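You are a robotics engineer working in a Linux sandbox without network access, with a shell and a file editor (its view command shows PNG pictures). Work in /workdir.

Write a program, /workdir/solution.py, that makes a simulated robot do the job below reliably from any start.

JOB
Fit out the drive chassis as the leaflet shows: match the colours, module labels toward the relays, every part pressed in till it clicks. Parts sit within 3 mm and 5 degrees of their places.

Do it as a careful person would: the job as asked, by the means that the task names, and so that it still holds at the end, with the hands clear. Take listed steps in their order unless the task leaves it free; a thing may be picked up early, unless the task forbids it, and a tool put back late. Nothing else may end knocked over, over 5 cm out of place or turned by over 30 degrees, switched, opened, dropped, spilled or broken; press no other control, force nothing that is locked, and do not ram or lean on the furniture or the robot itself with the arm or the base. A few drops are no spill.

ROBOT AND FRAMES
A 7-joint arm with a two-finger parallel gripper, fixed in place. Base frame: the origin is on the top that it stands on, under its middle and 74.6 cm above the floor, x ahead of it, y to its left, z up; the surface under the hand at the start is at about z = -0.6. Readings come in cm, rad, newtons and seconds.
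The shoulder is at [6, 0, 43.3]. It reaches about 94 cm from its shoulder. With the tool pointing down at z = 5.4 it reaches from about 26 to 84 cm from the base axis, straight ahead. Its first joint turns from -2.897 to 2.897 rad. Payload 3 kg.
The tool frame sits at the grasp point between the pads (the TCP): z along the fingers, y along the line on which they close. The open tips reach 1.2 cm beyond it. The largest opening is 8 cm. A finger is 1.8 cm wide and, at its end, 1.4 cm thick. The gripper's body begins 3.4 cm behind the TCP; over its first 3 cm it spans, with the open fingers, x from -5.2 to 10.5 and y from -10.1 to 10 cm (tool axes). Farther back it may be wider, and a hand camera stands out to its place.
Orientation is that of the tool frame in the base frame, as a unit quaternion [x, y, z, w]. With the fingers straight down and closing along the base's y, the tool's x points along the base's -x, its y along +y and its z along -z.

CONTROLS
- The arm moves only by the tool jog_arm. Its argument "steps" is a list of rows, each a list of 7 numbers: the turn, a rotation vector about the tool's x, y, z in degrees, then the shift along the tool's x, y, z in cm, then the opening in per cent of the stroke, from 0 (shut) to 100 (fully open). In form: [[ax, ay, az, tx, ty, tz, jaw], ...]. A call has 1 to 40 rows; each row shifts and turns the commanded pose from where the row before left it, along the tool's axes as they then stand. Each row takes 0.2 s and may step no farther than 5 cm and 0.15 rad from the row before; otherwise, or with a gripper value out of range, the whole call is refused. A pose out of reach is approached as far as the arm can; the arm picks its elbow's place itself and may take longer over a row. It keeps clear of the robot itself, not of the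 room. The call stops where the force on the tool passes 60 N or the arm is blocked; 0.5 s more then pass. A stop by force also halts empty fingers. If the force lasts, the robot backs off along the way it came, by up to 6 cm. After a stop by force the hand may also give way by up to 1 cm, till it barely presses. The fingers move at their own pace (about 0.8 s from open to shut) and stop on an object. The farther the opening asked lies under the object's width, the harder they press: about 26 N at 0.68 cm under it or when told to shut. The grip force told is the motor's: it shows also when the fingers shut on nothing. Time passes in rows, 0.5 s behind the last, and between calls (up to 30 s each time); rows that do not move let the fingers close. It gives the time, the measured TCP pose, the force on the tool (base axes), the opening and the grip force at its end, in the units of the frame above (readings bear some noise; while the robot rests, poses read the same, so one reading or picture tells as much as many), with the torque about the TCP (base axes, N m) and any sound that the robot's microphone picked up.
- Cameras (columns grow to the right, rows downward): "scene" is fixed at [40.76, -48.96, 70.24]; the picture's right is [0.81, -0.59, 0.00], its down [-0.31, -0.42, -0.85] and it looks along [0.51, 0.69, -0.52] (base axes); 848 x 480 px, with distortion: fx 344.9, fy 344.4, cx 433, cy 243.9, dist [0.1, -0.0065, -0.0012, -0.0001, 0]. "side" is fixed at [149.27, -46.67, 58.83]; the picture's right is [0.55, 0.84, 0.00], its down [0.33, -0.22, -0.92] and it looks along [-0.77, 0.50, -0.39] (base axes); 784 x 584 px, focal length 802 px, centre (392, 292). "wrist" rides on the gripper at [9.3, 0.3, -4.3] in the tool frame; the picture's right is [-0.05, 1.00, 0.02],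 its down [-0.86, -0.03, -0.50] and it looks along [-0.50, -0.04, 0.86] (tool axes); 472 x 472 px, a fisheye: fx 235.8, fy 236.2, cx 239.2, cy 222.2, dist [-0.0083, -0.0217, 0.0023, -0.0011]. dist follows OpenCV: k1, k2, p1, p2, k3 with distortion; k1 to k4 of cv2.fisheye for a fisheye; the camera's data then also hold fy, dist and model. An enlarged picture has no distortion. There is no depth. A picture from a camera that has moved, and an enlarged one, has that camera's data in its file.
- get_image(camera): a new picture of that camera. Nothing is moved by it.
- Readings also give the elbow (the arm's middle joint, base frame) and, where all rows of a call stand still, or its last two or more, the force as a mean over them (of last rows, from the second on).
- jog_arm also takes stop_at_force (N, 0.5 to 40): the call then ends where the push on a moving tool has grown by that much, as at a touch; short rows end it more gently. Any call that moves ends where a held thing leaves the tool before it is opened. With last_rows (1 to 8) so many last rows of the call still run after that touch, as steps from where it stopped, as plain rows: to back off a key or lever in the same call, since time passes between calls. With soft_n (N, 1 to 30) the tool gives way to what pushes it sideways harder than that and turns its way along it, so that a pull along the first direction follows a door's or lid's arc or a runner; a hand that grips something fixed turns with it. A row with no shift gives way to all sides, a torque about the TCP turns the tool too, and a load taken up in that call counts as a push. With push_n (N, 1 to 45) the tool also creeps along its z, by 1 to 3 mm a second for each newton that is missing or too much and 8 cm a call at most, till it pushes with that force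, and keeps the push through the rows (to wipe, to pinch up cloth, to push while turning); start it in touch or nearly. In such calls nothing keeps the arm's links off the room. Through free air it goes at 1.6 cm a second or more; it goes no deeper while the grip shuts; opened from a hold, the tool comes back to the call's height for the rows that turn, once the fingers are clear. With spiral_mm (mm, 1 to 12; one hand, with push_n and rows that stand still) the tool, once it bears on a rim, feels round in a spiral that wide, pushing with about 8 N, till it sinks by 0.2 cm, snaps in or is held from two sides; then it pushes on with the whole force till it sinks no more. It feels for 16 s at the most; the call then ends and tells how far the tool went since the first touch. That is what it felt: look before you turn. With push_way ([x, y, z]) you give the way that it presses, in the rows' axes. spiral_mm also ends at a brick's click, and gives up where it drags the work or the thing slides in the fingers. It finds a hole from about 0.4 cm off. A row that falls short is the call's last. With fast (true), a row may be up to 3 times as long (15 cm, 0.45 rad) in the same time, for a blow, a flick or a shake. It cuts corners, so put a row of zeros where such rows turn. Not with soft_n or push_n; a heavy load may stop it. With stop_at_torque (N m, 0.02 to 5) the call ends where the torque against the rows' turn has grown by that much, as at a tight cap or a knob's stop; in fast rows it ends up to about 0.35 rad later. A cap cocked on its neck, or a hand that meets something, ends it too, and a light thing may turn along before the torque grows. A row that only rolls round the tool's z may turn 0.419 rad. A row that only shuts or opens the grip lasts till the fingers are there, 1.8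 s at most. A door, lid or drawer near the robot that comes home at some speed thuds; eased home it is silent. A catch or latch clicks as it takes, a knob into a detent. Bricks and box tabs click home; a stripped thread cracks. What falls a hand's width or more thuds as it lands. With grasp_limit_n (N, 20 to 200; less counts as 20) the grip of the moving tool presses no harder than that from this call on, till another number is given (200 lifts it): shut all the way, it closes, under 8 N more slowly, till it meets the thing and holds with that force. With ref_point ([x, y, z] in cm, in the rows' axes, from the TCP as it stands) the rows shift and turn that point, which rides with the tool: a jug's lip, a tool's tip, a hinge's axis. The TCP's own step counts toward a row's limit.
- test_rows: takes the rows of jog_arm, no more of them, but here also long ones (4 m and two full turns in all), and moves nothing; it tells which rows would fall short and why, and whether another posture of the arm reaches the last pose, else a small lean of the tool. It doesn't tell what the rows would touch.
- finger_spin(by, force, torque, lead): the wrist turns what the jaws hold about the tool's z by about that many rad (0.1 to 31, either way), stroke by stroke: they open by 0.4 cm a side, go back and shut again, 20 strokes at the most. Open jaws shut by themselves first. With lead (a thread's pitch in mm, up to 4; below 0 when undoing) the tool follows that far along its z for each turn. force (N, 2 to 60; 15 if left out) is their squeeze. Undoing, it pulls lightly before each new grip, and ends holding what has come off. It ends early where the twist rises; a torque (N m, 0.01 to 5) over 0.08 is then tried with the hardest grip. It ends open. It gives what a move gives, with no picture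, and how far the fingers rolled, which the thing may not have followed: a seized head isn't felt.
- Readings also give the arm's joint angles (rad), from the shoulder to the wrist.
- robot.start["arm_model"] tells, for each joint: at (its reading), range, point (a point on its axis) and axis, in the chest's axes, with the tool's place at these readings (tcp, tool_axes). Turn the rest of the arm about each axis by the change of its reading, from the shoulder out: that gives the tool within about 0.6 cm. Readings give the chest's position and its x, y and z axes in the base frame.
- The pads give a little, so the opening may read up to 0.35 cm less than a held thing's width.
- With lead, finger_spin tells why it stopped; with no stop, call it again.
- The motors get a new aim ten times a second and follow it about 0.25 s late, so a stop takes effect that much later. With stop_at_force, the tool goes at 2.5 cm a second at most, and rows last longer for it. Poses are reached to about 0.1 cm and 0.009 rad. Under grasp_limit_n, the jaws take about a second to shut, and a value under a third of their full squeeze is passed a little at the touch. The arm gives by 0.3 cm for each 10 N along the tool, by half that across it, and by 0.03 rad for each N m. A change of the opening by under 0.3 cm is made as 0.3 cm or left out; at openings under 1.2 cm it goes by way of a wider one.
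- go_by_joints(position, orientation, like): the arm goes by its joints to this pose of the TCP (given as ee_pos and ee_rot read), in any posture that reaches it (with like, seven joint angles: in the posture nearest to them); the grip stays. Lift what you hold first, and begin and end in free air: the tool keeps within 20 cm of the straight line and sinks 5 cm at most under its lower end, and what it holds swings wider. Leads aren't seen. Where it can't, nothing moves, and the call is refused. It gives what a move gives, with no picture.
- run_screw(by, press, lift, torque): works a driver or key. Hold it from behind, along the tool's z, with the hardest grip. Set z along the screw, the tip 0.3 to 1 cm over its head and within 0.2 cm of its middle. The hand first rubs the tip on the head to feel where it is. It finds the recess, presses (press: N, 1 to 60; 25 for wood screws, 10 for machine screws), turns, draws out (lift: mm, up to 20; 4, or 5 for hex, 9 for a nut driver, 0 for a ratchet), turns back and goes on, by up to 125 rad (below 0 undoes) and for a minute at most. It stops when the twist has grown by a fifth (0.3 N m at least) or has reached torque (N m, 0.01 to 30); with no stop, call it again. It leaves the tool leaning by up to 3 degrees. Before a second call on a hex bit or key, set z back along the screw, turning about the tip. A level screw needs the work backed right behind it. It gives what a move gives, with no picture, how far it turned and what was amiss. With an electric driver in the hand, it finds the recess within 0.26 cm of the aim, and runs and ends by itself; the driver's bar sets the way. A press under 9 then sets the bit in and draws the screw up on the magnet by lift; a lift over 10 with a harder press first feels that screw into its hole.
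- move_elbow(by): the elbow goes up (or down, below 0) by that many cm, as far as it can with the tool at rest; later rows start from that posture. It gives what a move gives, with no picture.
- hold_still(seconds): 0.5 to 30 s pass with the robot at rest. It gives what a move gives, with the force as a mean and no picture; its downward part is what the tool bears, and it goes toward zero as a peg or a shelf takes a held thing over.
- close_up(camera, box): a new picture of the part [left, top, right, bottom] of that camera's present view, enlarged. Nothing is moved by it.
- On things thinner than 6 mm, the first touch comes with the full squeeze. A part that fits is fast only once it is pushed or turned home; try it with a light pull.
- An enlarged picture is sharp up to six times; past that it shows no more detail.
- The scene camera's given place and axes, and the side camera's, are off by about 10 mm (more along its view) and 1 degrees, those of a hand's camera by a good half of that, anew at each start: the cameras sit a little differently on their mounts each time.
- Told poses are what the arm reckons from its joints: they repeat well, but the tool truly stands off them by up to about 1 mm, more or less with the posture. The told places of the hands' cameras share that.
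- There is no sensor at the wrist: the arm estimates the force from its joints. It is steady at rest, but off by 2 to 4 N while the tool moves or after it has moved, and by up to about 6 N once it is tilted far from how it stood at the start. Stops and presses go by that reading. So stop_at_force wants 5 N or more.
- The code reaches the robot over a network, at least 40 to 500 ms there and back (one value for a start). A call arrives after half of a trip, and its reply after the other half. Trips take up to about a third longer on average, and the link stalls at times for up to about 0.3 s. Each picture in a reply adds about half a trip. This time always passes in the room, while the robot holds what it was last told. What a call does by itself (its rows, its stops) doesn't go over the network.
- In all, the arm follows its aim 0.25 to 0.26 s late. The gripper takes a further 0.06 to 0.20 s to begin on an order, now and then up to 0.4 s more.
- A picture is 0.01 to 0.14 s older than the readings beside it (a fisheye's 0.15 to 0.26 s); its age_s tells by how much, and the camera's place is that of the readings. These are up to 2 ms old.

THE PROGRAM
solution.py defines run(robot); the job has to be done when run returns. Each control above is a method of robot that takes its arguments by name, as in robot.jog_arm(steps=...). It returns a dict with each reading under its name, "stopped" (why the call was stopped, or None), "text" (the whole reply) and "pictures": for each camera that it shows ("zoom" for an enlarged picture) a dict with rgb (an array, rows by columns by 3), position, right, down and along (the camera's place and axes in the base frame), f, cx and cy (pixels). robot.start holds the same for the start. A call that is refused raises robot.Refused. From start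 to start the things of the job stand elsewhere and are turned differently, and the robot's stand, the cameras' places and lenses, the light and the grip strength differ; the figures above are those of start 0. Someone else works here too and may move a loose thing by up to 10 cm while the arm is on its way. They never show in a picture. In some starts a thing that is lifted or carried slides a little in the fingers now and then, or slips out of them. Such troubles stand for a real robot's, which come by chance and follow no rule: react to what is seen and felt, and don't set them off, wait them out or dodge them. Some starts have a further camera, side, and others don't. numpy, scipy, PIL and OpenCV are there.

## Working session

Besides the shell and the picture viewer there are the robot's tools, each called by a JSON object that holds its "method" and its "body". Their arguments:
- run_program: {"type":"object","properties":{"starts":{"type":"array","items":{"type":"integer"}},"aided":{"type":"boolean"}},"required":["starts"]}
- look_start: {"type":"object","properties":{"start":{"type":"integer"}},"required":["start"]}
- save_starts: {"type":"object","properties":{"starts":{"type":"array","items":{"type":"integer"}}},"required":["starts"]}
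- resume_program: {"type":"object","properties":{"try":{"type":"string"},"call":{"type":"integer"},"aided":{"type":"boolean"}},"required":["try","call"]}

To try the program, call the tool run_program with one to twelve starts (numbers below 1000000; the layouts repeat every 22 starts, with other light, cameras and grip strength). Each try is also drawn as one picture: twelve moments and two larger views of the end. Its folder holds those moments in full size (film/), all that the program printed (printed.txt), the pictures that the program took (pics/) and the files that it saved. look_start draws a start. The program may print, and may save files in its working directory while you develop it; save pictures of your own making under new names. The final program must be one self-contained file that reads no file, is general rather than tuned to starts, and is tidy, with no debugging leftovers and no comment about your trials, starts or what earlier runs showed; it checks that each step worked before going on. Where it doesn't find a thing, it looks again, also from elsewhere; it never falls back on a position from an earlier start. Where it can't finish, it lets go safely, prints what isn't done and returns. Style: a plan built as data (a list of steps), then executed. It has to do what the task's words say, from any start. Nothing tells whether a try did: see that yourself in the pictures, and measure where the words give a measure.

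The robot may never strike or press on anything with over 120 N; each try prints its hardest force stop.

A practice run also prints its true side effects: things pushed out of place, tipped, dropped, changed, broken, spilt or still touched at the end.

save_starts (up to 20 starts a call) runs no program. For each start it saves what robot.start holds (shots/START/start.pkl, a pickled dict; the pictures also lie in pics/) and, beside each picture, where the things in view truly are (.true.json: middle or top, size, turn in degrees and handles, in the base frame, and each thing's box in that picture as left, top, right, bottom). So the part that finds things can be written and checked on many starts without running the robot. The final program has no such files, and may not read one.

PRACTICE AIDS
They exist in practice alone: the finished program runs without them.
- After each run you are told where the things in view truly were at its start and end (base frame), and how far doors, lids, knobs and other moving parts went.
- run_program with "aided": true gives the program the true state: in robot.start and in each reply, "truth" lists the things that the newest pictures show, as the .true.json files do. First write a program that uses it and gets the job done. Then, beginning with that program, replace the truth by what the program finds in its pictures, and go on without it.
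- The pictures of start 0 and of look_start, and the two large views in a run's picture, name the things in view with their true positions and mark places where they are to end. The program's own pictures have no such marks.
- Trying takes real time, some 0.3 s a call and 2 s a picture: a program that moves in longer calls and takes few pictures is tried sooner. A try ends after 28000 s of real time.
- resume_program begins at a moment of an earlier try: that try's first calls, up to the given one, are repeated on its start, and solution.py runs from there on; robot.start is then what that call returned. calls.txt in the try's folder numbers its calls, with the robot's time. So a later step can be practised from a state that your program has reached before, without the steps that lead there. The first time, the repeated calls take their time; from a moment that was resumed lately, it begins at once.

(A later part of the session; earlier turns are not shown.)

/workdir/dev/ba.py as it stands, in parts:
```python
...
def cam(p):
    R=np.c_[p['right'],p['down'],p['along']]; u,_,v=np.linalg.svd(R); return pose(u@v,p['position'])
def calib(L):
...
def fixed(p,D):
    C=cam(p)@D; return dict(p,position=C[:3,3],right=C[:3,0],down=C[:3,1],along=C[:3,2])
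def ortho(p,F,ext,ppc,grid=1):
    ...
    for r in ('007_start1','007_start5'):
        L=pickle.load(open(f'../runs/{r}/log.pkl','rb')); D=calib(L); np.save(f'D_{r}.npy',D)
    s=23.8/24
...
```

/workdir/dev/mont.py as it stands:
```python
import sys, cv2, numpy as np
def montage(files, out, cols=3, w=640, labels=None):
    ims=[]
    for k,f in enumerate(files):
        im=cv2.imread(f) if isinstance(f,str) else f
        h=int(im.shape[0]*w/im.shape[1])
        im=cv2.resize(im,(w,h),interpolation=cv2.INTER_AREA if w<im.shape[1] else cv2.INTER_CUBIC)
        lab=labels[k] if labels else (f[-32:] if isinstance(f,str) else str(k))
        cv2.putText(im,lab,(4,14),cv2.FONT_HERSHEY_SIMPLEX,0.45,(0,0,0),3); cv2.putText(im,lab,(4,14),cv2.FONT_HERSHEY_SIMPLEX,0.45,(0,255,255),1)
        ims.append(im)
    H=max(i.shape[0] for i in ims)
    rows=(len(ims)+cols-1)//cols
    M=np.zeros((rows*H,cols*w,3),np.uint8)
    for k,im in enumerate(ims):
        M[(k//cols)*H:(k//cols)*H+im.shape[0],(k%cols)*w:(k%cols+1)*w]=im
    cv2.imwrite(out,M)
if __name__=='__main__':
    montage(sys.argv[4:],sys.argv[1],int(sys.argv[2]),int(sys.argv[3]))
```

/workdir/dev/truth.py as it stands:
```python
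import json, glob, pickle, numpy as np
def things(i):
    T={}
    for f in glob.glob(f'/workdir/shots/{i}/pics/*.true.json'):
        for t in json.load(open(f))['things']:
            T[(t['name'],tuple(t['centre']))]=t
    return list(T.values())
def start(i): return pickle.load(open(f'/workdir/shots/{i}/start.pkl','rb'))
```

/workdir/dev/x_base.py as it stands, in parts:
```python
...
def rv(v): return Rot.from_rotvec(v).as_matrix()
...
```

View /workdir/pics/m1.png

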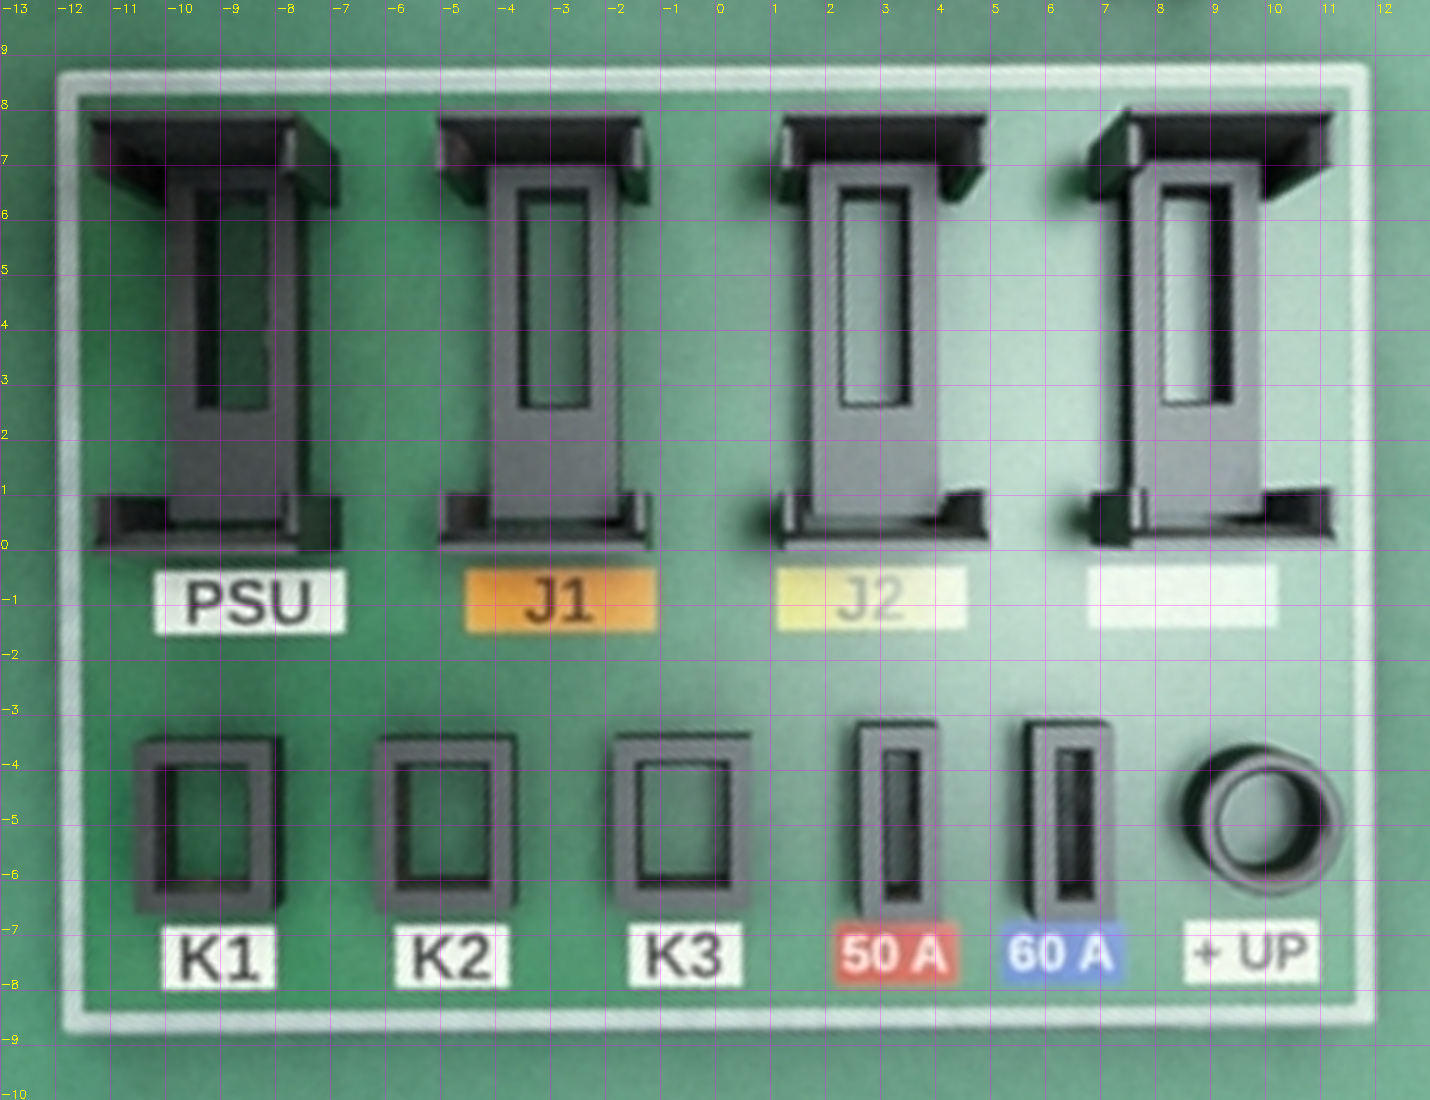

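```bash
cd /workdir/dev
cat > src/10_geometry.py <<'EOF'
"""Fits out the drive chassis: modules, terminal plugs, relays, fuses and the clock battery.

Everything is found with the wrist camera, by fitting box models to the edges in its pictures.
Lengths are in cm, poses are 4 x 4 matrices in the base frame.
"""
import itertools
from dataclasses import dataclass

import cv2
import numpy as np
from scipy.optimize import least_squares
from scipy.spatial.transform import Rotation

X, Y, Z = np.eye(3)
DEG = np.pi / 180


# ---------------------------------------------------------------- geometry

def unit(v):
    return v / (np.linalg.norm(v, axis=-1, keepdims=True) + 1e-12)


def dot(a, b):
    return np.einsum("...i,...i->...", a, b)


def turn(vector):
    return Rotation.from_rotvec(vector).as_matrix()


def turn_vector(matrix):
    return Rotation.from_matrix(matrix).as_rotvec()


def pose(rotation=np.eye(3), at=(0, 0, 0)):
    batch = np.broadcast_shapes(np.shape(rotation)[:-2], np.shape(at)[:-1])
    T = np.zeros(batch + (4, 4))
    T[..., :3, :3], T[..., :3, 3], T[..., 3, 3] = rotation, at, 1
    return T


def inverse(T):
    return np.linalg.inv(T)


def shifted(T, by):
    return pose(at=by) @ T


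def apply(T, points):
    return np.asarray(points) @ T[:3, :3].T + T[:3, 3]


def heading(angle):
    return np.array([np.cos(angle), np.sin(angle), 0.0])


def gap(A, B):
    """Distance and angle in degrees between two poses."""
    return (np.linalg.norm(A[:3, 3] - B[:3, 3]),
            np.linalg.norm(turn_vector(A[:3, :3].T @ B[:3, :3])) / DEG)


class Boxes:
    """A set of solid boxes, each with a pose and half sizes."""

    def __init__(self, poses=(), halves=()):
        self.poses = np.reshape(poses, (-1, 4, 4))
        self.halves = np.reshape(halves, (-1, 3))

    def __add__(self, other):
        return Boxes(np.r_[self.poses, other.poses], np.r_[self.halves, other.halves])

    def moved(self, T):
        return Boxes(T @ self.poses, self.halves)

    def grown(self, by):
        return Boxes(self.poses, np.maximum(self.halves + by, 0.01))

    def distances(self, points):
        """Signed distance of each point from each box, as boxes by points."""
        local = (points[None] - self.poses[:, None, :3, 3]) @ self.poses[:, :3, :3]
        over = np.abs(local) - self.halves[:, None]
        outside = np.maximum(over, 0)
        return np.sqrt(dot(outside, outside)) + np.minimum(over.max(-1), 0)

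    def near(self, point, radius):
        keep = self.distances(np.array([point]))[:, 0] < radius
        return Boxes(self.poses[keep], self.halves[keep])

    def first_hit(self, eye, rays):
        """Where each ray first enters a box, in multiples of its length."""
        hit = np.full(len(rays), np.inf)
        ways = unit(rays)
        for T, half in zip(self.poses, self.halves):
            to_box = T[:3, 3] - eye
            slack = to_box @ to_box - half @ half
            aimed = np.flatnonzero(ways @ to_box > (np.sqrt(slack) if slack > 0 else -np.inf))
            if len(aimed):
                pace = 1 / (T[:3, :3].T @ rays[aimed].T + 1e-12)
                middle, spread = (to_box @ T[:3, :3])[:, None] * pace, half[:, None] * np.abs(pace)
                enter, leave = (middle - spread).max(0), (middle + spread).min(0)
                hit[aimed] = np.minimum(hit[aimed], np.where((enter < leave) & (enter > 0), enter, np.inf))
        return hit


class Shape:
    """A rigid model: solids, points along its edges and painted points on its faces.

    Extents are given at full size, as (low, high) or as a width about zero.
    """

    def __init__(self, scale, spacing):
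        self.scale, self.spacing = scale, spacing
        self.solids = Boxes()
        self.lines = []
        self.skin = np.zeros((0, 6))
        self.paint = np.zeros(0, "U8")

    def bounds(self, *extents):
        spans = [(-e / 2, e / 2) if np.isscalar(e) else sorted(e) for e in extents]
        return self.scale * np.array(spans, float).T

    def line(self, a, b, normal, other, bevel=0.0, outline_only=False):
        count = int(np.linalg.norm(b - a) / self.scale / self.spacing + 0.77) or 1
        for t in (np.arange(count) + 0.8) / (count + 0.6):
            self.lines.append([*(a + t * (b - a)), *unit(b - a), *normal, *other, bevel, outline_only])

    def solid(self, x, y, z):
        low, high = self.bounds(x, y, z)
        self.solids += Boxes(pose(at=(low + high) / 2), (high - low) / 2)
        return (low + high) / 2, (high - low) / 2

    def coat(self, points, normals, paint):
        self.skin = np.r_[self.skin, np.c_[points, np.broadcast_to(normals, np.shape(points))]]
        self.paint = np.r_[self.paint, [paint] * len(points)]

    def box(self, x, y, z, paint="", bevel=0.0, joined=()):
        """A solid box. Faces whose normals are listed in joined have no edges of their own."""
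        middle, half = self.solid(x, y, z)
        faces = [n for n in (X, -X, Y, -Y, Z, -Z) if not any(n @ j > 0.5 for j in joined)]
        for n, m in itertools.combinations(faces, 2):
            if n @ m == 0:
                corner, along = middle + (n + m) * half, np.cross(n, m) * (half - bevel)
                self.line(corner - along, corner + along, n, m, bevel)
        for n in faces if paint else ():
            counts = np.where(n, 1, np.ceil(half / self.spacing / 1.5)).astype(int)
            grid = np.array(list(itertools.product(*[(2 * np.arange(c) + 1) / c - 1 for c in counts])))
            self.coat(middle + (grid + n) * half, n, paint)

    def patch(self, x, y, z, normal=Z, paint=""):
        """A rectangle on a face: a label, or the mouth of a hole."""
        low, high = self.bounds(x, y, z)
        middle, half = (low + high) / 2, (high - low) / 2
        for n in (X, -X, Y, -Y, Z, -Z):
            if n @ normal == 0:
                along = np.cross(n, normal) * half
                self.line(middle + n * half - along, middle + n * half + along, normal, normal)
        self.paint[(np.abs(self.skin[:, :3] - middle) < half + 0.05).all(1)] = paint

    def ring(self, x, y, z, radius, normal=Z, height=0.0, paint=""):
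        """A circular edge; with a height, also the wall of the drum behind it."""
        for angle in np.arange(24) * 15 * DEG:
            out, along = heading(angle), heading(angle + np.pi / 2)
            at = self.scale * (np.array([x, y, z]) + radius * out)
            self.lines.append([*at, *along, *normal, *out, 0, False])
            if height:
                wall = -self.scale * height * normal
                self.line(at, at + wall, heading(angle - 7.5 * DEG), heading(angle + 7.5 * DEG), 0, True)
                self.coat(at + np.outer((0.15, 0.5, 0.85), wall), out, paint)

    def done(self):
        self.lines = np.array(self.lines)
        centres = self.solids.poses[:, :3, 3]
        self.low, self.high = (centres - self.solids.halves).min(0), (centres + self.solids.halves).max(0)
        return self

    def edges_from(self, eye, chosen=slice(None)):
        """Edge points as seen from eye (in the shape's frame), their directions and weights."""
        lines = self.lines[chosen]
        at, along, n, m = lines[:, 0:3], lines[:, 3:6], lines[:, 6:9], lines[:, 9:12]
        bevel, outline_only = lines[:, 12], lines[:, 13] > 0
        sight = unit(eye - at)
        front, back = np.maximum(dot(n, sight), dot(m, sight)), np.minimum(dot(n, sight), dot(m, sight))
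        across = unit(np.cross(along, sight))
        across *= np.sign(dot(across, n + m))[:, None]
        bulge = np.where((back < 0)[:, None], across, unit(n + m))
        crease = np.where(outline_only | (back < 0.12), 0, np.where(bevel > 0.02, 0.3, 1))
        weight = (front > np.where(outline_only, 0, 0.15)) * np.where(back < 0, 1, crease)
        return at + bevel[:, None] * (bulge - n - m), along, weight


def span(middle, width):
    return middle - width / 2, middle + width / 2


def level(at):
    return at, at


EOF
cat > src/30_view.py <<'EOF'
# ---------------------------------------------------------------- pictures and edge fitting

class View:
    """A wrist picture with its lens and the camera's pose."""

    def __init__(self, picture):
        self.rgb = np.ascontiguousarray(picture["rgb"])
        self.size = np.array(self.rgb.shape[1::-1])
        self.focal = np.array([picture["f"], picture.get("fy", picture["f"])])
        self.centre = np.array([picture["cx"], picture["cy"]]) - 0.5
        self.fisheye = picture["dist"] if picture.get("model") == "fisheye" else None
        axes = np.column_stack([picture["right"], picture["down"], picture["along"]])
        self.told = pose(Rotation.from_matrix(axes).as_matrix(), picture["position"])
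        self.camera = self.told
        self.hand = Boxes()

    @property
    def eye(self):
        return self.camera[:3, 3]

    def bent(self, angle):
        return angle * np.polyval([*self.fisheye[::-1], 1], angle ** 2)

    def project(self, points):
        c = (points - self.eye) @ self.camera[:3, :3]
        if self.fisheye is None:
            factor = 1 / np.maximum(c[..., 2], 1e-3)
        else:
            radius = np.hypot(c[..., 0], c[..., 1]) + 1e-9
            factor = self.bent(np.minimum(np.arctan2(radius, c[..., 2]), 1.3)) / radius
        return c[..., :2] * factor[..., None] * self.focal + self.centre

    def rays(self, pixels):
        flat = (pixels - self.centre) / self.focal
        if self.fisheye is not None:
            radius, angles = np.linalg.norm(flat, axis=-1, keepdims=True) + 1e-9, np.linspace(0, 1.3, 99)
            flat = flat * np.tan(np.interp(radius, self.bent(angles), angles)) / radius
        return unit(flat @ self.camera[:3, :2].T + self.camera[:3, 2])

    def shows(self, pixels, margin=1.0):
        off = pixels - self.size / 2 + 0.5
        if self.fisheye is not None:
            return np.linalg.norm(off, axis=-1) < 0.47 * self.size.min() - margin
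        return (np.abs(off) < self.size / 2 - margin).all(-1)

    def resolution(self, point):
        """Pixels to the centimetre at that point."""
        return self.focal[0] / np.linalg.norm(point - self.eye)


def sample(image, pixels):
    """The image's values at these pixels, interpolated."""
    flat = pixels.reshape(-1, 2)
    grid = np.zeros((len(flat) // 1024 + 1, 1024, 2), np.float32)
    grid.reshape(-1, 2)[:len(flat)] = flat
    values = cv2.remap(image, grid, None, cv2.INTER_LINEAR, borderMode=cv2.BORDER_REPLICATE)
    return values.reshape((-1,) + image.shape[2:])[:len(flat)].reshape(pixels.shape[:-1] + image.shape[2:])


@dataclass
class EdgeMatch:
    """Model edge points paired with the planes of sight through the picture's edges."""
    view: View
    index: np.ndarray
    points: np.ndarray
    planes: np.ndarray
    weight: np.ndarray
    strength: np.ndarray

    def misfit(self, T):
        return dot(apply(T, self.points) - self.view.eye, self.planes)


def match_edges(shape, T, view, screens, reach):
    """Searches across each visible edge of the shape, up to reach cm, for an edge in the picture."""
    points, along, weight = shape.edges_from(apply(inverse(T), view.eye))
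    world = apply(T, points)
    pixels = view.project(world)
    tangents = view.project(apply(T, points + 0.05 * along)) - pixels
    resolution = view.resolution(T[:3, 3])
    width = int(np.clip(reach * resolution, 2, 40)) + 2
    index = np.flatnonzero((weight > 0) & view.shows(pixels, width / 2 + 1)
                           & (np.linalg.norm(tangents, axis=1) > 0.015 * resolution))
    screens = screens + view.hand + shape.solids.grown(-0.06).moved(T)
    index = index[screens.first_hit(view.eye, world[index] - view.eye) > 1]
    pixels, tangents = pixels[index], unit(tangents[index])
    normals = tangents[:, ::-1] * (1, -1)

    steps = np.arange(-width - 1, width + 2)
    probes = pixels[:, None] + steps[:, None] * normals[:, None]
    image = view.rgb.astype(np.float32)
    profile = sum(sample(image, probes + t * tangents[:, None]) for t in (-3, -1, 1, 3)) / 4
    slope = np.linalg.norm(profile[:, 2:] - profile[:, :-2], axis=2)
    left, mid, right = slope[:, :-2], slope[:, 1:-1], slope[:, 2:]
    merit = np.sqrt(mid) * (mid >= left) * (mid > right) * np.exp(-(steps[2:-2] / width) ** 2)
    best = merit.argmax(1)
    left, mid, right = (a[np.arange(len(best)), best] for a in (left, mid, right))
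    offset = steps[2:-2][best] + np.clip(0.5 * (right - left) / (2 * mid - left - right + 1e-6), -0.5, 0.5)
    found = pixels + offset[:, None] * normals
    planes = unit(np.cross(view.rays(found - tangents), view.rays(found + tangents)))
    strength = np.clip((mid - 5) / 15, 0, 1) * (merit.max(1, initial=0) > 0)
    return EdgeMatch(view, index, points[index], planes, weight[index], strength)


def robust(misfit, tolerance):
    return 1 / (1 + (misfit / tolerance) ** 2) ** 2


def nudged(T, step):
    """The pose turned about its own origin by step[:3] and shifted by step[3:6]."""
    return pose(turn(step[:3]) @ T[:3, :3], T[:3, 3] + step[3:6])


FREE = np.array([1, 1, 1, 0.3, 0.3, 0.3])
LEVEL = np.array([1e7, 1e7, 1, 0.3, 0.3, 0.3])


def fit_pose(shape, T, views, screens, reaches=(0.4, 0.25, 0.15, 0.1, 0.07), stiffness=FREE):
    """Moves the shape onto the pictures' edges. Gives its pose and the share of its edges that agree."""
    first, matches = T, []
    for reach in reaches:
        matches = [match_edges(shape, T, view, screens, reach) for view in views]
        points, planes = (np.concatenate([getattr(m, key) for m in matches]) for key in ("points", "planes"))
        trust = np.concatenate([m.weight * m.strength for m in matches])
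        for _ in range(3):
            misfit = np.concatenate([m.misfit(T) for m in matches])
            J = np.c_[np.cross(points @ T[:3, :3].T, planes), planes]
            weighted = J.T * trust * robust(misfit, 0.7 * reach)
            drift = np.r_[turn_vector(T[:3, :3] @ first[:3, :3].T), T[:3, 3] - first[:3, 3]]
            T = nudged(T, -np.linalg.solve(weighted @ J + np.diag(stiffness), weighted @ misfit + stiffness * drift))
    agree = sum((m.weight * m.strength)[np.abs(m.misfit(T)) < 0.8 * reaches[-1]].sum() for m in matches)
    return T, agree / (sum(m.weight.sum() for m in matches) + 3)


EOF
cat > geo0.py <<'EOF'
from ba import *
from mont import montage
def side(L,D,i,F,ext,ppc): return ortho(fixed(L[i][4],D),F,ext,ppc,0.5)
L=pickle.load(open('../runs/007_start5/log.pkl','rb')); D=np.load('D_007_start5.npy'); s=23.8/24
def top(c,yaw,z,s): return pose(rv([0,0,np.radians(yaw)])*s,[c[0],c[1],z])
ims=[side(L,D,39,top([73.7,8.3],92,2.0,s),(-3.5,3.5,-3.5,3.5),90),side(L,D,43,top([63.8,-4.1],102,6.6,s),(-3.5,3.5,-3.5,3.5),90),
side(L,D,57,top([63.5,52.2],71,0.9,s),(-2.2,2.2,-2.2,2.2),143),side(L,D,81,top([30,45.2],172,0.4,s),(-2.2,2.2,-2.2,2.2),143),side(L,D,63,top([67.5,47.6],49,2.0,s),(-2.2,2.2,-2.2,2.2),143)]
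L=pickle.load(open('../runs/007_start1/log.pkl','rb')); D=np.load('D_007_start1.npy'); s=22.9/24
print([(i,l[0]) for i,l in enumerate(L) if l[0] not in ('chq','wide')])
best=max((l[4]['f'],i) for i,l in enumerate(L) if 'model' not in l[4] and (abs(project(fixed(l[4],D),[37.7,32.7,.5])-236)<200).all()); print(best)
ims.append(side(L,D,best[1],top([37.7,32.7],178,1.4,s),(-3.5,3.5,-3.5,3.5),90))
montage(ims,'../pics/m1.png',3,630,['']*6)
EOF
python3 geo0.py
```

```text
[(0, 'survey'), (1, 'survey'), (2, 'survey'), (3, 'survey'), (4, 'ch'), (9, 'ch'), (14, 'ch'), (19, 'ch'), (24, 'ch'), (29, 'ch'), (34, 'ch'), (39, 'orange drive module'), (41, 'orange drive module'), (43, 'yellow drive module'), (45, 'yellow drive module'), (47, 'white terminal plug'), (48, 'white terminal plug'), (49, 'orange terminal plug'), (50, 'orange terminal plug'), (51, 'yellow terminal plug'), (53, 'yellow terminal plug'), (55, 'teal terminal plug'), (56, 'teal terminal plug'), (57, 'plug-in relay'), (59, 'plug-in relay'), (61, 'plug-in relay'), (63, 'plug-in relay'), (65, 'plug-in relay'), (67, 'plug-in relay'), (69, 'red flat fuse'), (70, 'red flat fuse'), (71, 'blue flat fuse'), (72, 'blue flat fuse'), (73, 'blue flat fuse'), (74, 'clock battery'), (75, 'clock battery'), (76, 'leaf'), (77, 'leafz'), (78, 'leaf'), (79, 'leafz'), (80, 'leaf'), (81, 'leafz'), (82, 'scenecam')]
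(1503.9, 67)
```

View /workdir/pics/m1.png

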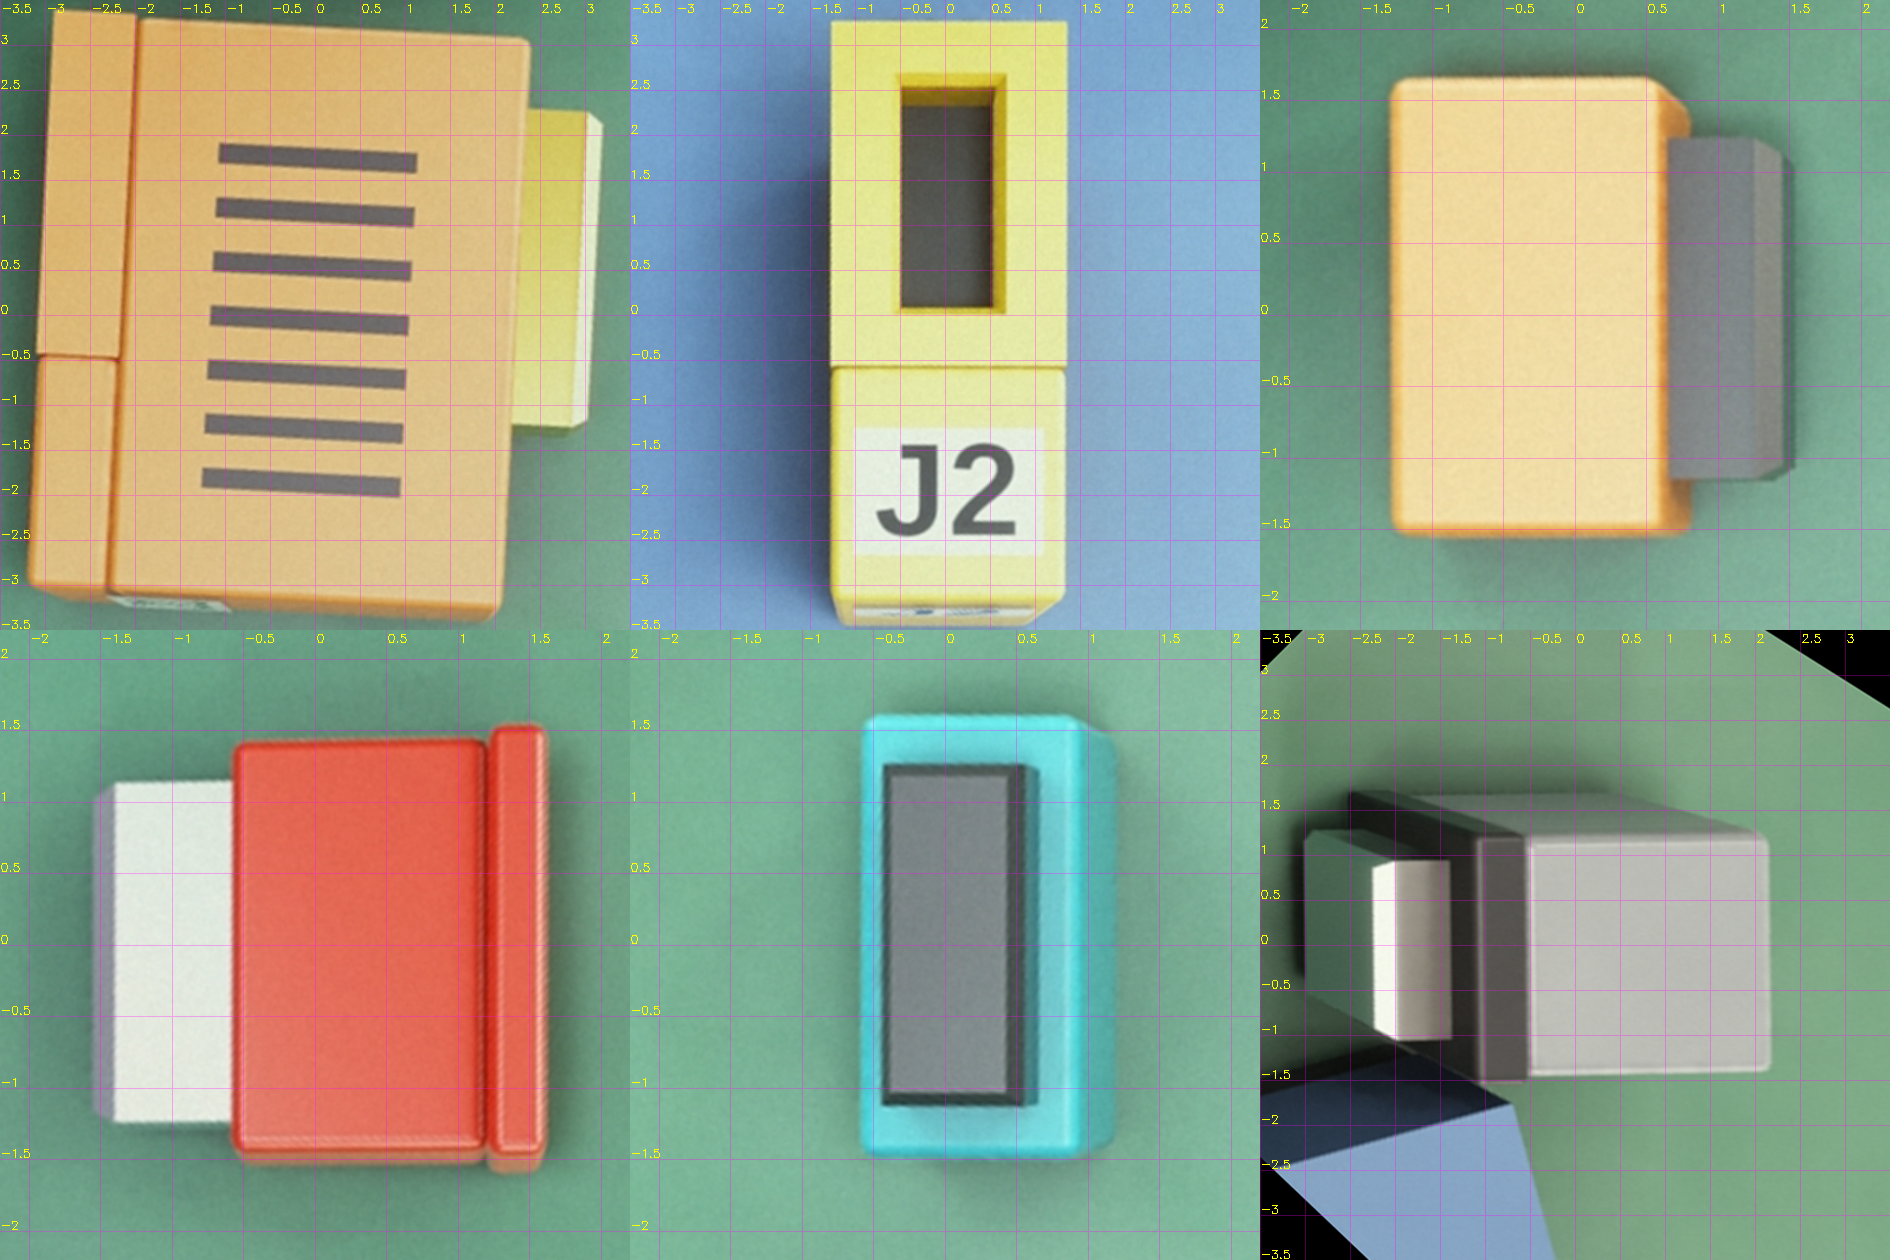

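```bash
cd /workdir/dev; cat > build.py <<'EOF'
import glob,sys
def source(): return ''.join(open(f).read() for f in sorted(glob.glob('/workdir/dev/src/*.py'))).rstrip()+'\n'
if __name__=='__main__':
    s=source(); open('/workdir/dev/sol.py','w').write(s)
    for extra in sys.argv[1:]: s+='\n\n'+open('/workdir/dev/'+extra).read()
    open('/workdir/solution.py','w').write(s)
EOF
cat > S.py <<'EOF'
import build
open('/workdir/dev/sol.py','w').write(build.source())
from sol import *
import sol, pickle, time, glob, sys
from mont import montage
np.set_printoptions(precision=3,suppress=True,linewidth=200)
def draw(view,items,screens=Boxes(),up=1,col=(255,0,255)):
    im=cv2.resize(view.rgb[...,::-1].copy(),None,fx=up,fy=up,interpolation=cv2.INTER_CUBIC)
    for shape,T in items:
        m=match_edges(shape,T,view,screens,0.05)
        for u in (view.project(apply(T,m.points))+.5)*up-.5: cv2.circle(im,(int(u[0]*16),int(u[1]*16)),14,col,-1,cv2.LINE_AA,4)
    return im
EOF
cat > geo1.py <<'EOF'
from S import *
def load(r):
    L=pickle.load(open(f'../runs/{r}/log.pkl','rb')); D=np.load(f'D_{r}.npy'); V=[]
    for l in L:
        v=View(l[4]); v.camera=v.told@D; v.tag=l[0]; v.tool=l[2]; V.append(v)
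    return V
def gfit(make,P,obs,reaches,free_views=0.0,verbose=True):
    """obs: list of [scale,T,views,screens]; per-view small offsets are free with a prior"""
    keys=list(P)
    for reach in reaches:
        rows=[];n=len(keys)+7*len(obs); nv=sum(len(o[2]) for o in obs); N=n+6*nv; H=np.zeros((N,N)); g=np.zeros(N); iv=0; allr=[]
        for k,o in enumerate(obs):
            s,T,views,scr=o[:4]; sh=make(s,**P); dsh=[make(s,**{**P,q:P[q]+1e-4}) for q in keys]
            for v in views:
                if not hasattr(v,'off'): v.off=np.zeros(6)
                m=match_edges(sh,T,v,scr,reach); r=m.misfit(T); w=m.weight*m.strength*robust(r,.7*reach); J=np.zeros((len(r),N)); eye=apply(inverse(T),v.eye)
                for i,d in enumerate(dsh):
                    if len(d.lines)==len(sh.lines): J[:,i]=dot((d.edges_from(eye,m.index)[0]-m.points)@T[:3,:3].T,m.planes)/1e-4
                pw=m.points@T[:3,:3].T; b=len(keys)+7*k; J[:,b:b+7]=np.c_[np.cross(pw,m.planes),m.planes,dot(pw,m.planes)/s*(len(o)>4)]
                if free_views: J[:,n+6*iv:n+6*iv+6]=-np.c_[np.cross(pw+T[:3,3]-v.eye,m.planes),m.planes]
                sl=slice(n+6*iv,n+6*iv+6); pr=np.array([5e4]*3+[30]*3); H[sl,sl]+=np.diag(pr); g[sl]+=pr*v.off*(free_views>0); iv+=1
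                H+=(J.T*w)@J; g+=(J.T*w)@r; allr+=list(abs(r[w>0.05]))
        st=-np.linalg.solve(H+np.eye(N)*.3,g)
        for i,q in enumerate(keys): P[q]+=st[i]
        iv=0
        for k,o in enumerate(obs):
            b=len(keys)+7*k; o[1]=nudged(o[1],st[b:b+6]); o[0]+=st[b+6]
            for v in o[2]: d=st[n+6*iv:n+6*iv+6]; v.off+=d; v.camera=nudged(v.camera,d); iv+=1
    if verbose:
        print({k:round(float(v),3) for k,v in P.items()},'med',np.median(allr))
        for o in obs: print('  s %.4f'%o[0],o[1][:3,3],Rotation.from_matrix(o[1][:3,:3]).as_euler('ZYX',True))
def chassis(s,w=24,d=17.6,bz=1.2,bb=.3,pw=23.2,pd=16.8,pz=1.4,m0=-8.5,mp=5.67,my=3.7,gw=3.4,gy=3.3,gt=.3,gz=4.6,sw=2.3,sz=2.3,hw=1.2,hl=3.8,hy=4.3,lw=3.4,lh=1.15,ly=-.9,
  r0=-9,rp=4.25,ry=-4.9,rw=2.4,rl=3.0,rhw=1.6,rhl=2.2,rz=2.3,f0=3.3,f1=6.3,fw=1.4,fl=3.4,fhw=.65,fhl=2.6,fz=2.5,bx=9.7,br=1.25,bi=.95,btz=2.6,ky=-7.3,kw=2.05,kfw=2.2,kbw=2.4,gl=2.6):
    S=Shape(s,.4); S.box(w,d,(0,bz),bevel=bb); S.box(pw,pd,(bz,pz),joined=[-Z])
    for i in range(4):
        x=m0+i*mp; S.box(span(x,sw),span(my,2*gy),(pz,sz),joined=[-Z,Y,-Y]); S.patch(span(x,hw),span(hy,hl),level(sz)); S.patch(span(x,lw),span(ly,lh),level(pz))
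        for e in (-1,1):
            S.box(span(x,gw),(my+e*gy,my+e*(gy+gt)),(pz,gz),joined=[-Z,-e*Y])
            for q in (-1,1): S.box((x+q*gw/2,x+q*(gw/2-.3)),(my+e*gl,my+e*gy),(pz,gz),joined=[-Z,Z,e*Y,-q*X])
    for i in range(3):
        x=r0+i*rp; S.box(span(x,rw),span(ry,rl),(pz,rz),joined=[-Z]); S.patch(span(x,rhw),span(ry,rhl),level(rz)); S.patch(span(x,kw),span(ky,lh),level(pz))
    for x in (f0,f1):
        S.box(span(x,fw),span(ry,fl),(pz,fz),joined=[-Z]); S.patch(span(x,fhw),span(ry,fhl),level(fz)); S.patch(span(x,kfw),span(ky,lh),level(pz))
    S.ring(bx,ry,btz,br); S.ring(bx,ry,btz,bi); S.patch(span(bx,kbw),span(ky,lh),level(pz)); S.solid(span(bx,1.8),span(ry,1.8),(pz,btz))
    return S.done()
import inspect
def params(f,skip=()): return {k:float(p.default) for k,p in inspect.signature(f).parameters.items() if k!='s' and k not in skip}
if __name__=='__main__':
    V1,V5=load('007_start1'),load('007_start5')
    obs=[[23.8/24,pose(turn(Z*22.3*DEG),[57.1,26.4,-.6]),[v for v in V5 if v.tag in('ch','chq')],Boxes()],[22.9/24,pose(turn(Z*154*DEG),[56.5,22.2,-.5]),[v for v in V1 if v.tag in('ch','chq')],Boxes(),1]]
    P=params(chassis,('pz',))
    gfit(chassis,P,obs,[.25,.2,.2,.15,.15,.1,.1,.07,.07,.05,.05],1)
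    sh=chassis(obs[0][0],**P)
    montage([draw(obs[0][2][i],[(sh,obs[0][1])],up=2) for i in (5,17,18,21,28,34)],'../pics/m1.png',3,640)
    print(np.array([v.off for v in obs[0][2][::5]]))
EOF
time python3 geo1.py
```

```text
{'w': 24.008, 'd': 17.605, 'bz': 1.177, 'bb': 0.121, 'pw': 23.015, 'pd': 16.612, 'm0': -8.421, 'mp': 5.614, 'my': 3.593, 'gw': 3.32, 'gy': 3.291, 'gt': 0.31, 'gz': 4.327, 'sw': 2.221, 'sz': 2.395, 'hw': 1.264, 'hl': 3.845, 'hy': 4.386, 'lw': 3.425, 'lh': 1.13, 'ly': -0.91, 'r0': -9.024, 'rp': 4.211, 'ry': -4.826, 'rw': 2.416, 'rl': 3.015, 'rhw': 1.668, 'rhl': 2.264, 'rz': 2.275, 'f0': 3.208, 'f1': 6.216, 'fw': 1.418, 'fl': 3.411, 'fhw': 0.65, 'fhl': 2.653, 'fz': 2.476, 'bx': 9.636, 'br': 1.231, 'bi': 0.911, 'btz': 2.525, 'ky': -7.333, 'kw': 2.028, 'kfw': 2.227, 'kbw': 2.435, 'gl': 2.612} med 0.006847655974816291
  s 0.9917 [57.118 26.439 -0.404] [22.362  0.012 -0.136]
  s 0.9526 [56.471 22.269 -0.331] [154.128   0.041  -0.255]
[[ 0.    -0.     0.     0.009  0.004  0.016]
 [ 0.    -0.     0.     0.004  0.027  0.011]
 [-0.     0.     0.    -0.01  -0.009  0.001]
 [-0.     0.    -0.    -0.001 -0.012  0.003]
 [-0.    -0.     0.    -0.003 -0.014 -0.003]
 [ 0.    -0.    -0.     0.01   0.01   0.001]
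 [-0.    -0.    -0.     0.002 -0.003  0.005]]
real	0m37.496s
user	0m50.162s
sys	0m0.651s
```

View /workdir/pics/m1.png

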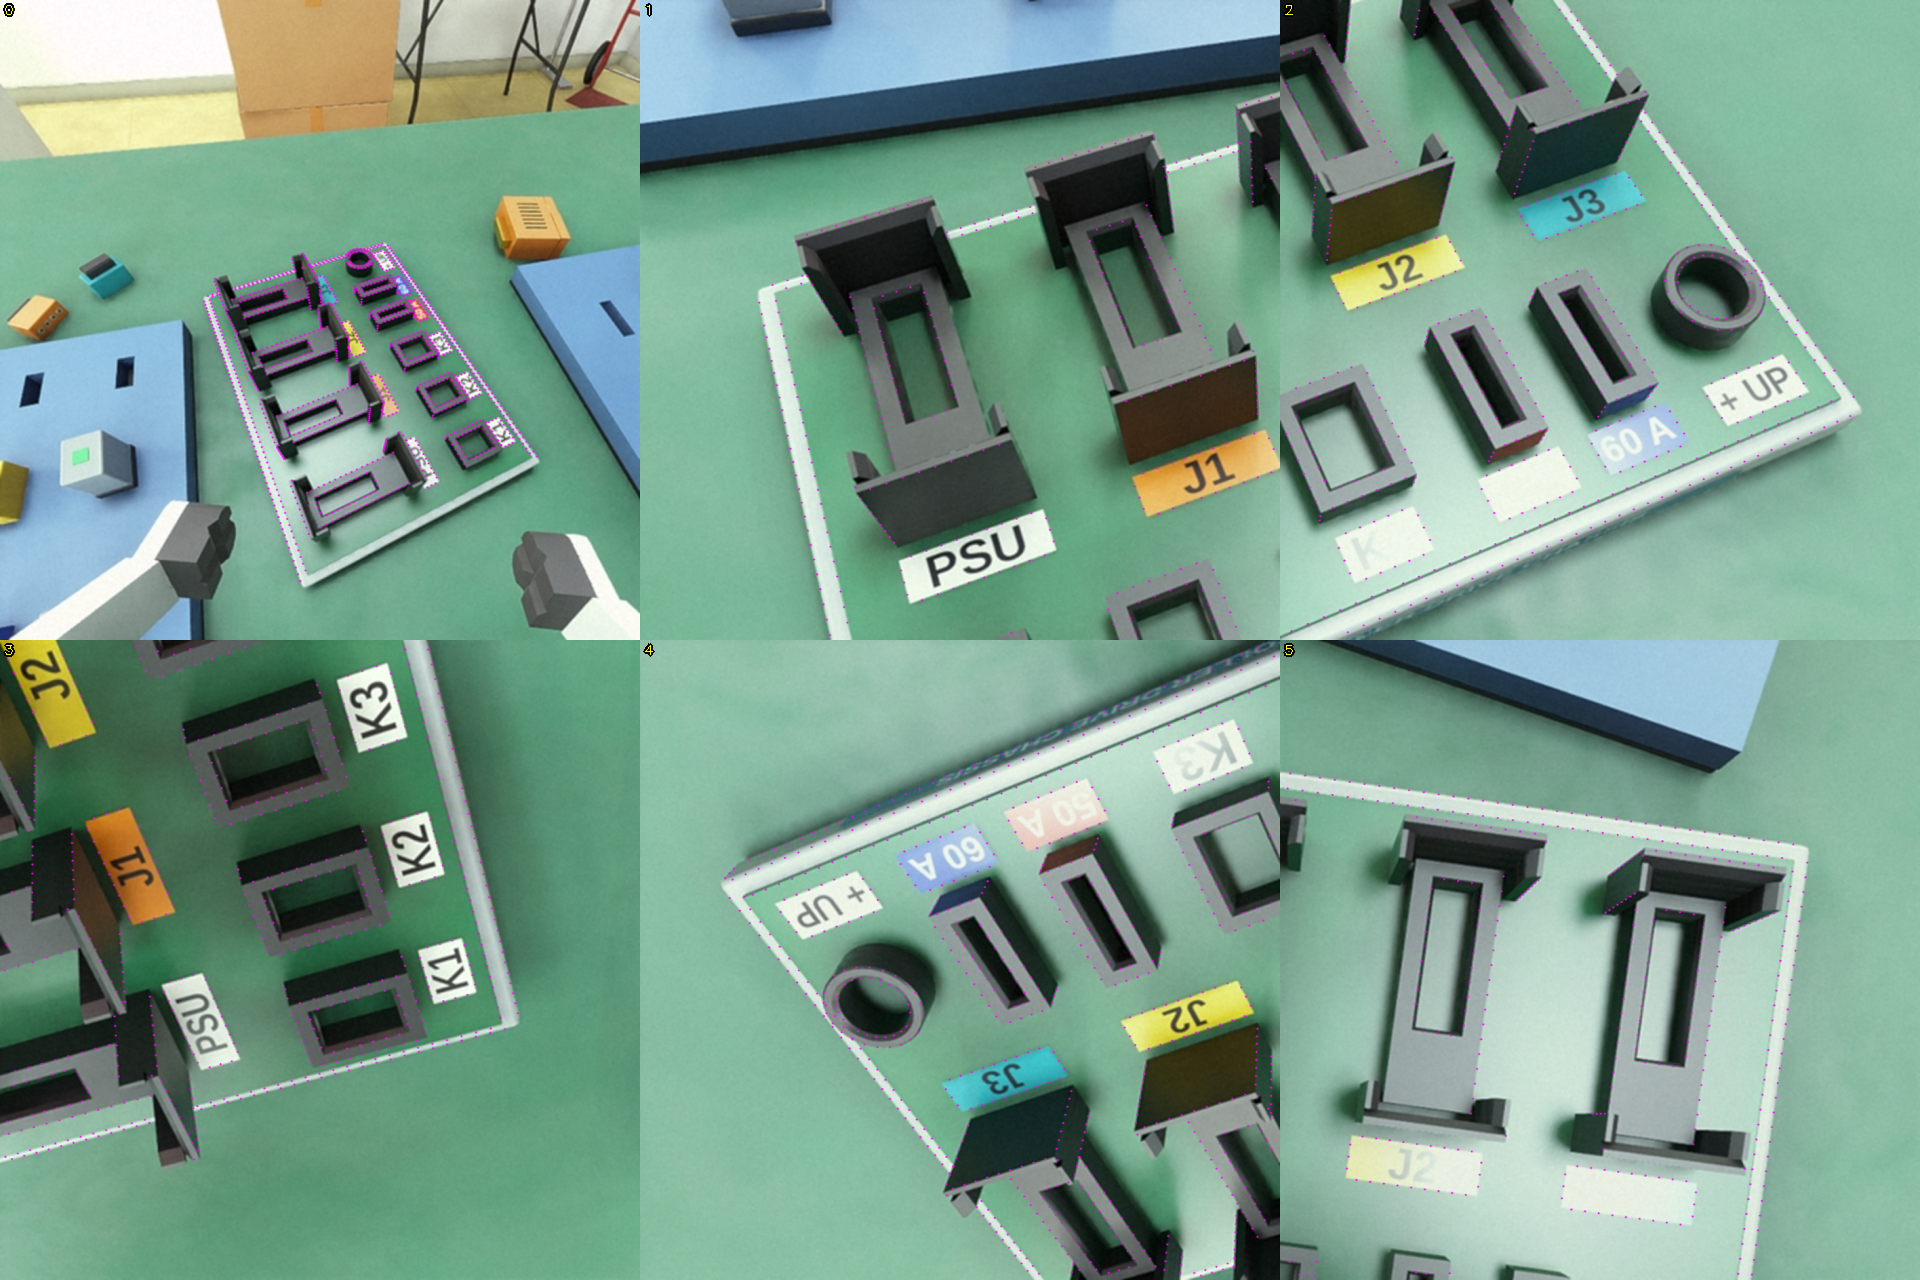

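```bash
cd /workdir/dev; cat > geo0.py <<'EOF'
from ba import *
from mont import montage
L=pickle.load(open('../runs/007_start5/log.pkl','rb')); D=np.load('D_007_start5.npy'); s=.9945
def top(c,yaw,z,s): return pose(rv([0,0,np.radians(yaw)])*s,[c[0],c[1],z])
ims=[ortho(fixed(L[44][4],D),top([56.9,-1.3],102,1.4,s),(-14,14,-14,14),22,2)]
L=pickle.load(open('../runs/007_start1/log.pkl','rb')); D=np.load('D_007_start1.npy'); s=.9555
ims.append(ortho(fixed(L[52][4],D),top([48.4,46.4],103,1.4,s),(-14,14,-14,14),22,2))
import truth
p=truth.start(1)['pictures']['side']; a=np.radians(105); R=rv([0,0,a])
ims.append(ortho(p,pose(np.c_[R[:,1],R[:,2],R[:,0]],np.array([25.5,16.3,-.5])+21*R[:,0]),(-14,14,-1,27),22,2))
L=pickle.load(open('../runs/006_start1/log.pkl','rb'))
for tag,ax,ext,ppc in (('hand180',[0,2,1],(-12,16,-5,23),22),('hand90',[1,2,0],(-14,14,-5,23),22),('full180',[0,2,1],(-10,34,-4,40),14)):
    l=[l for l in L if l[0]==tag][0]; T=l[2]; R=T[:3,:3][:,ax]*[1,-1,1]
    ims.append(ortho(l[4],pose(R,T[:3,3]),ext,ppc,2))
montage(ims,'../pics/m1.png',3,616,['']*6)
EOF
python3 geo0.py
```

```text
(no output)
```

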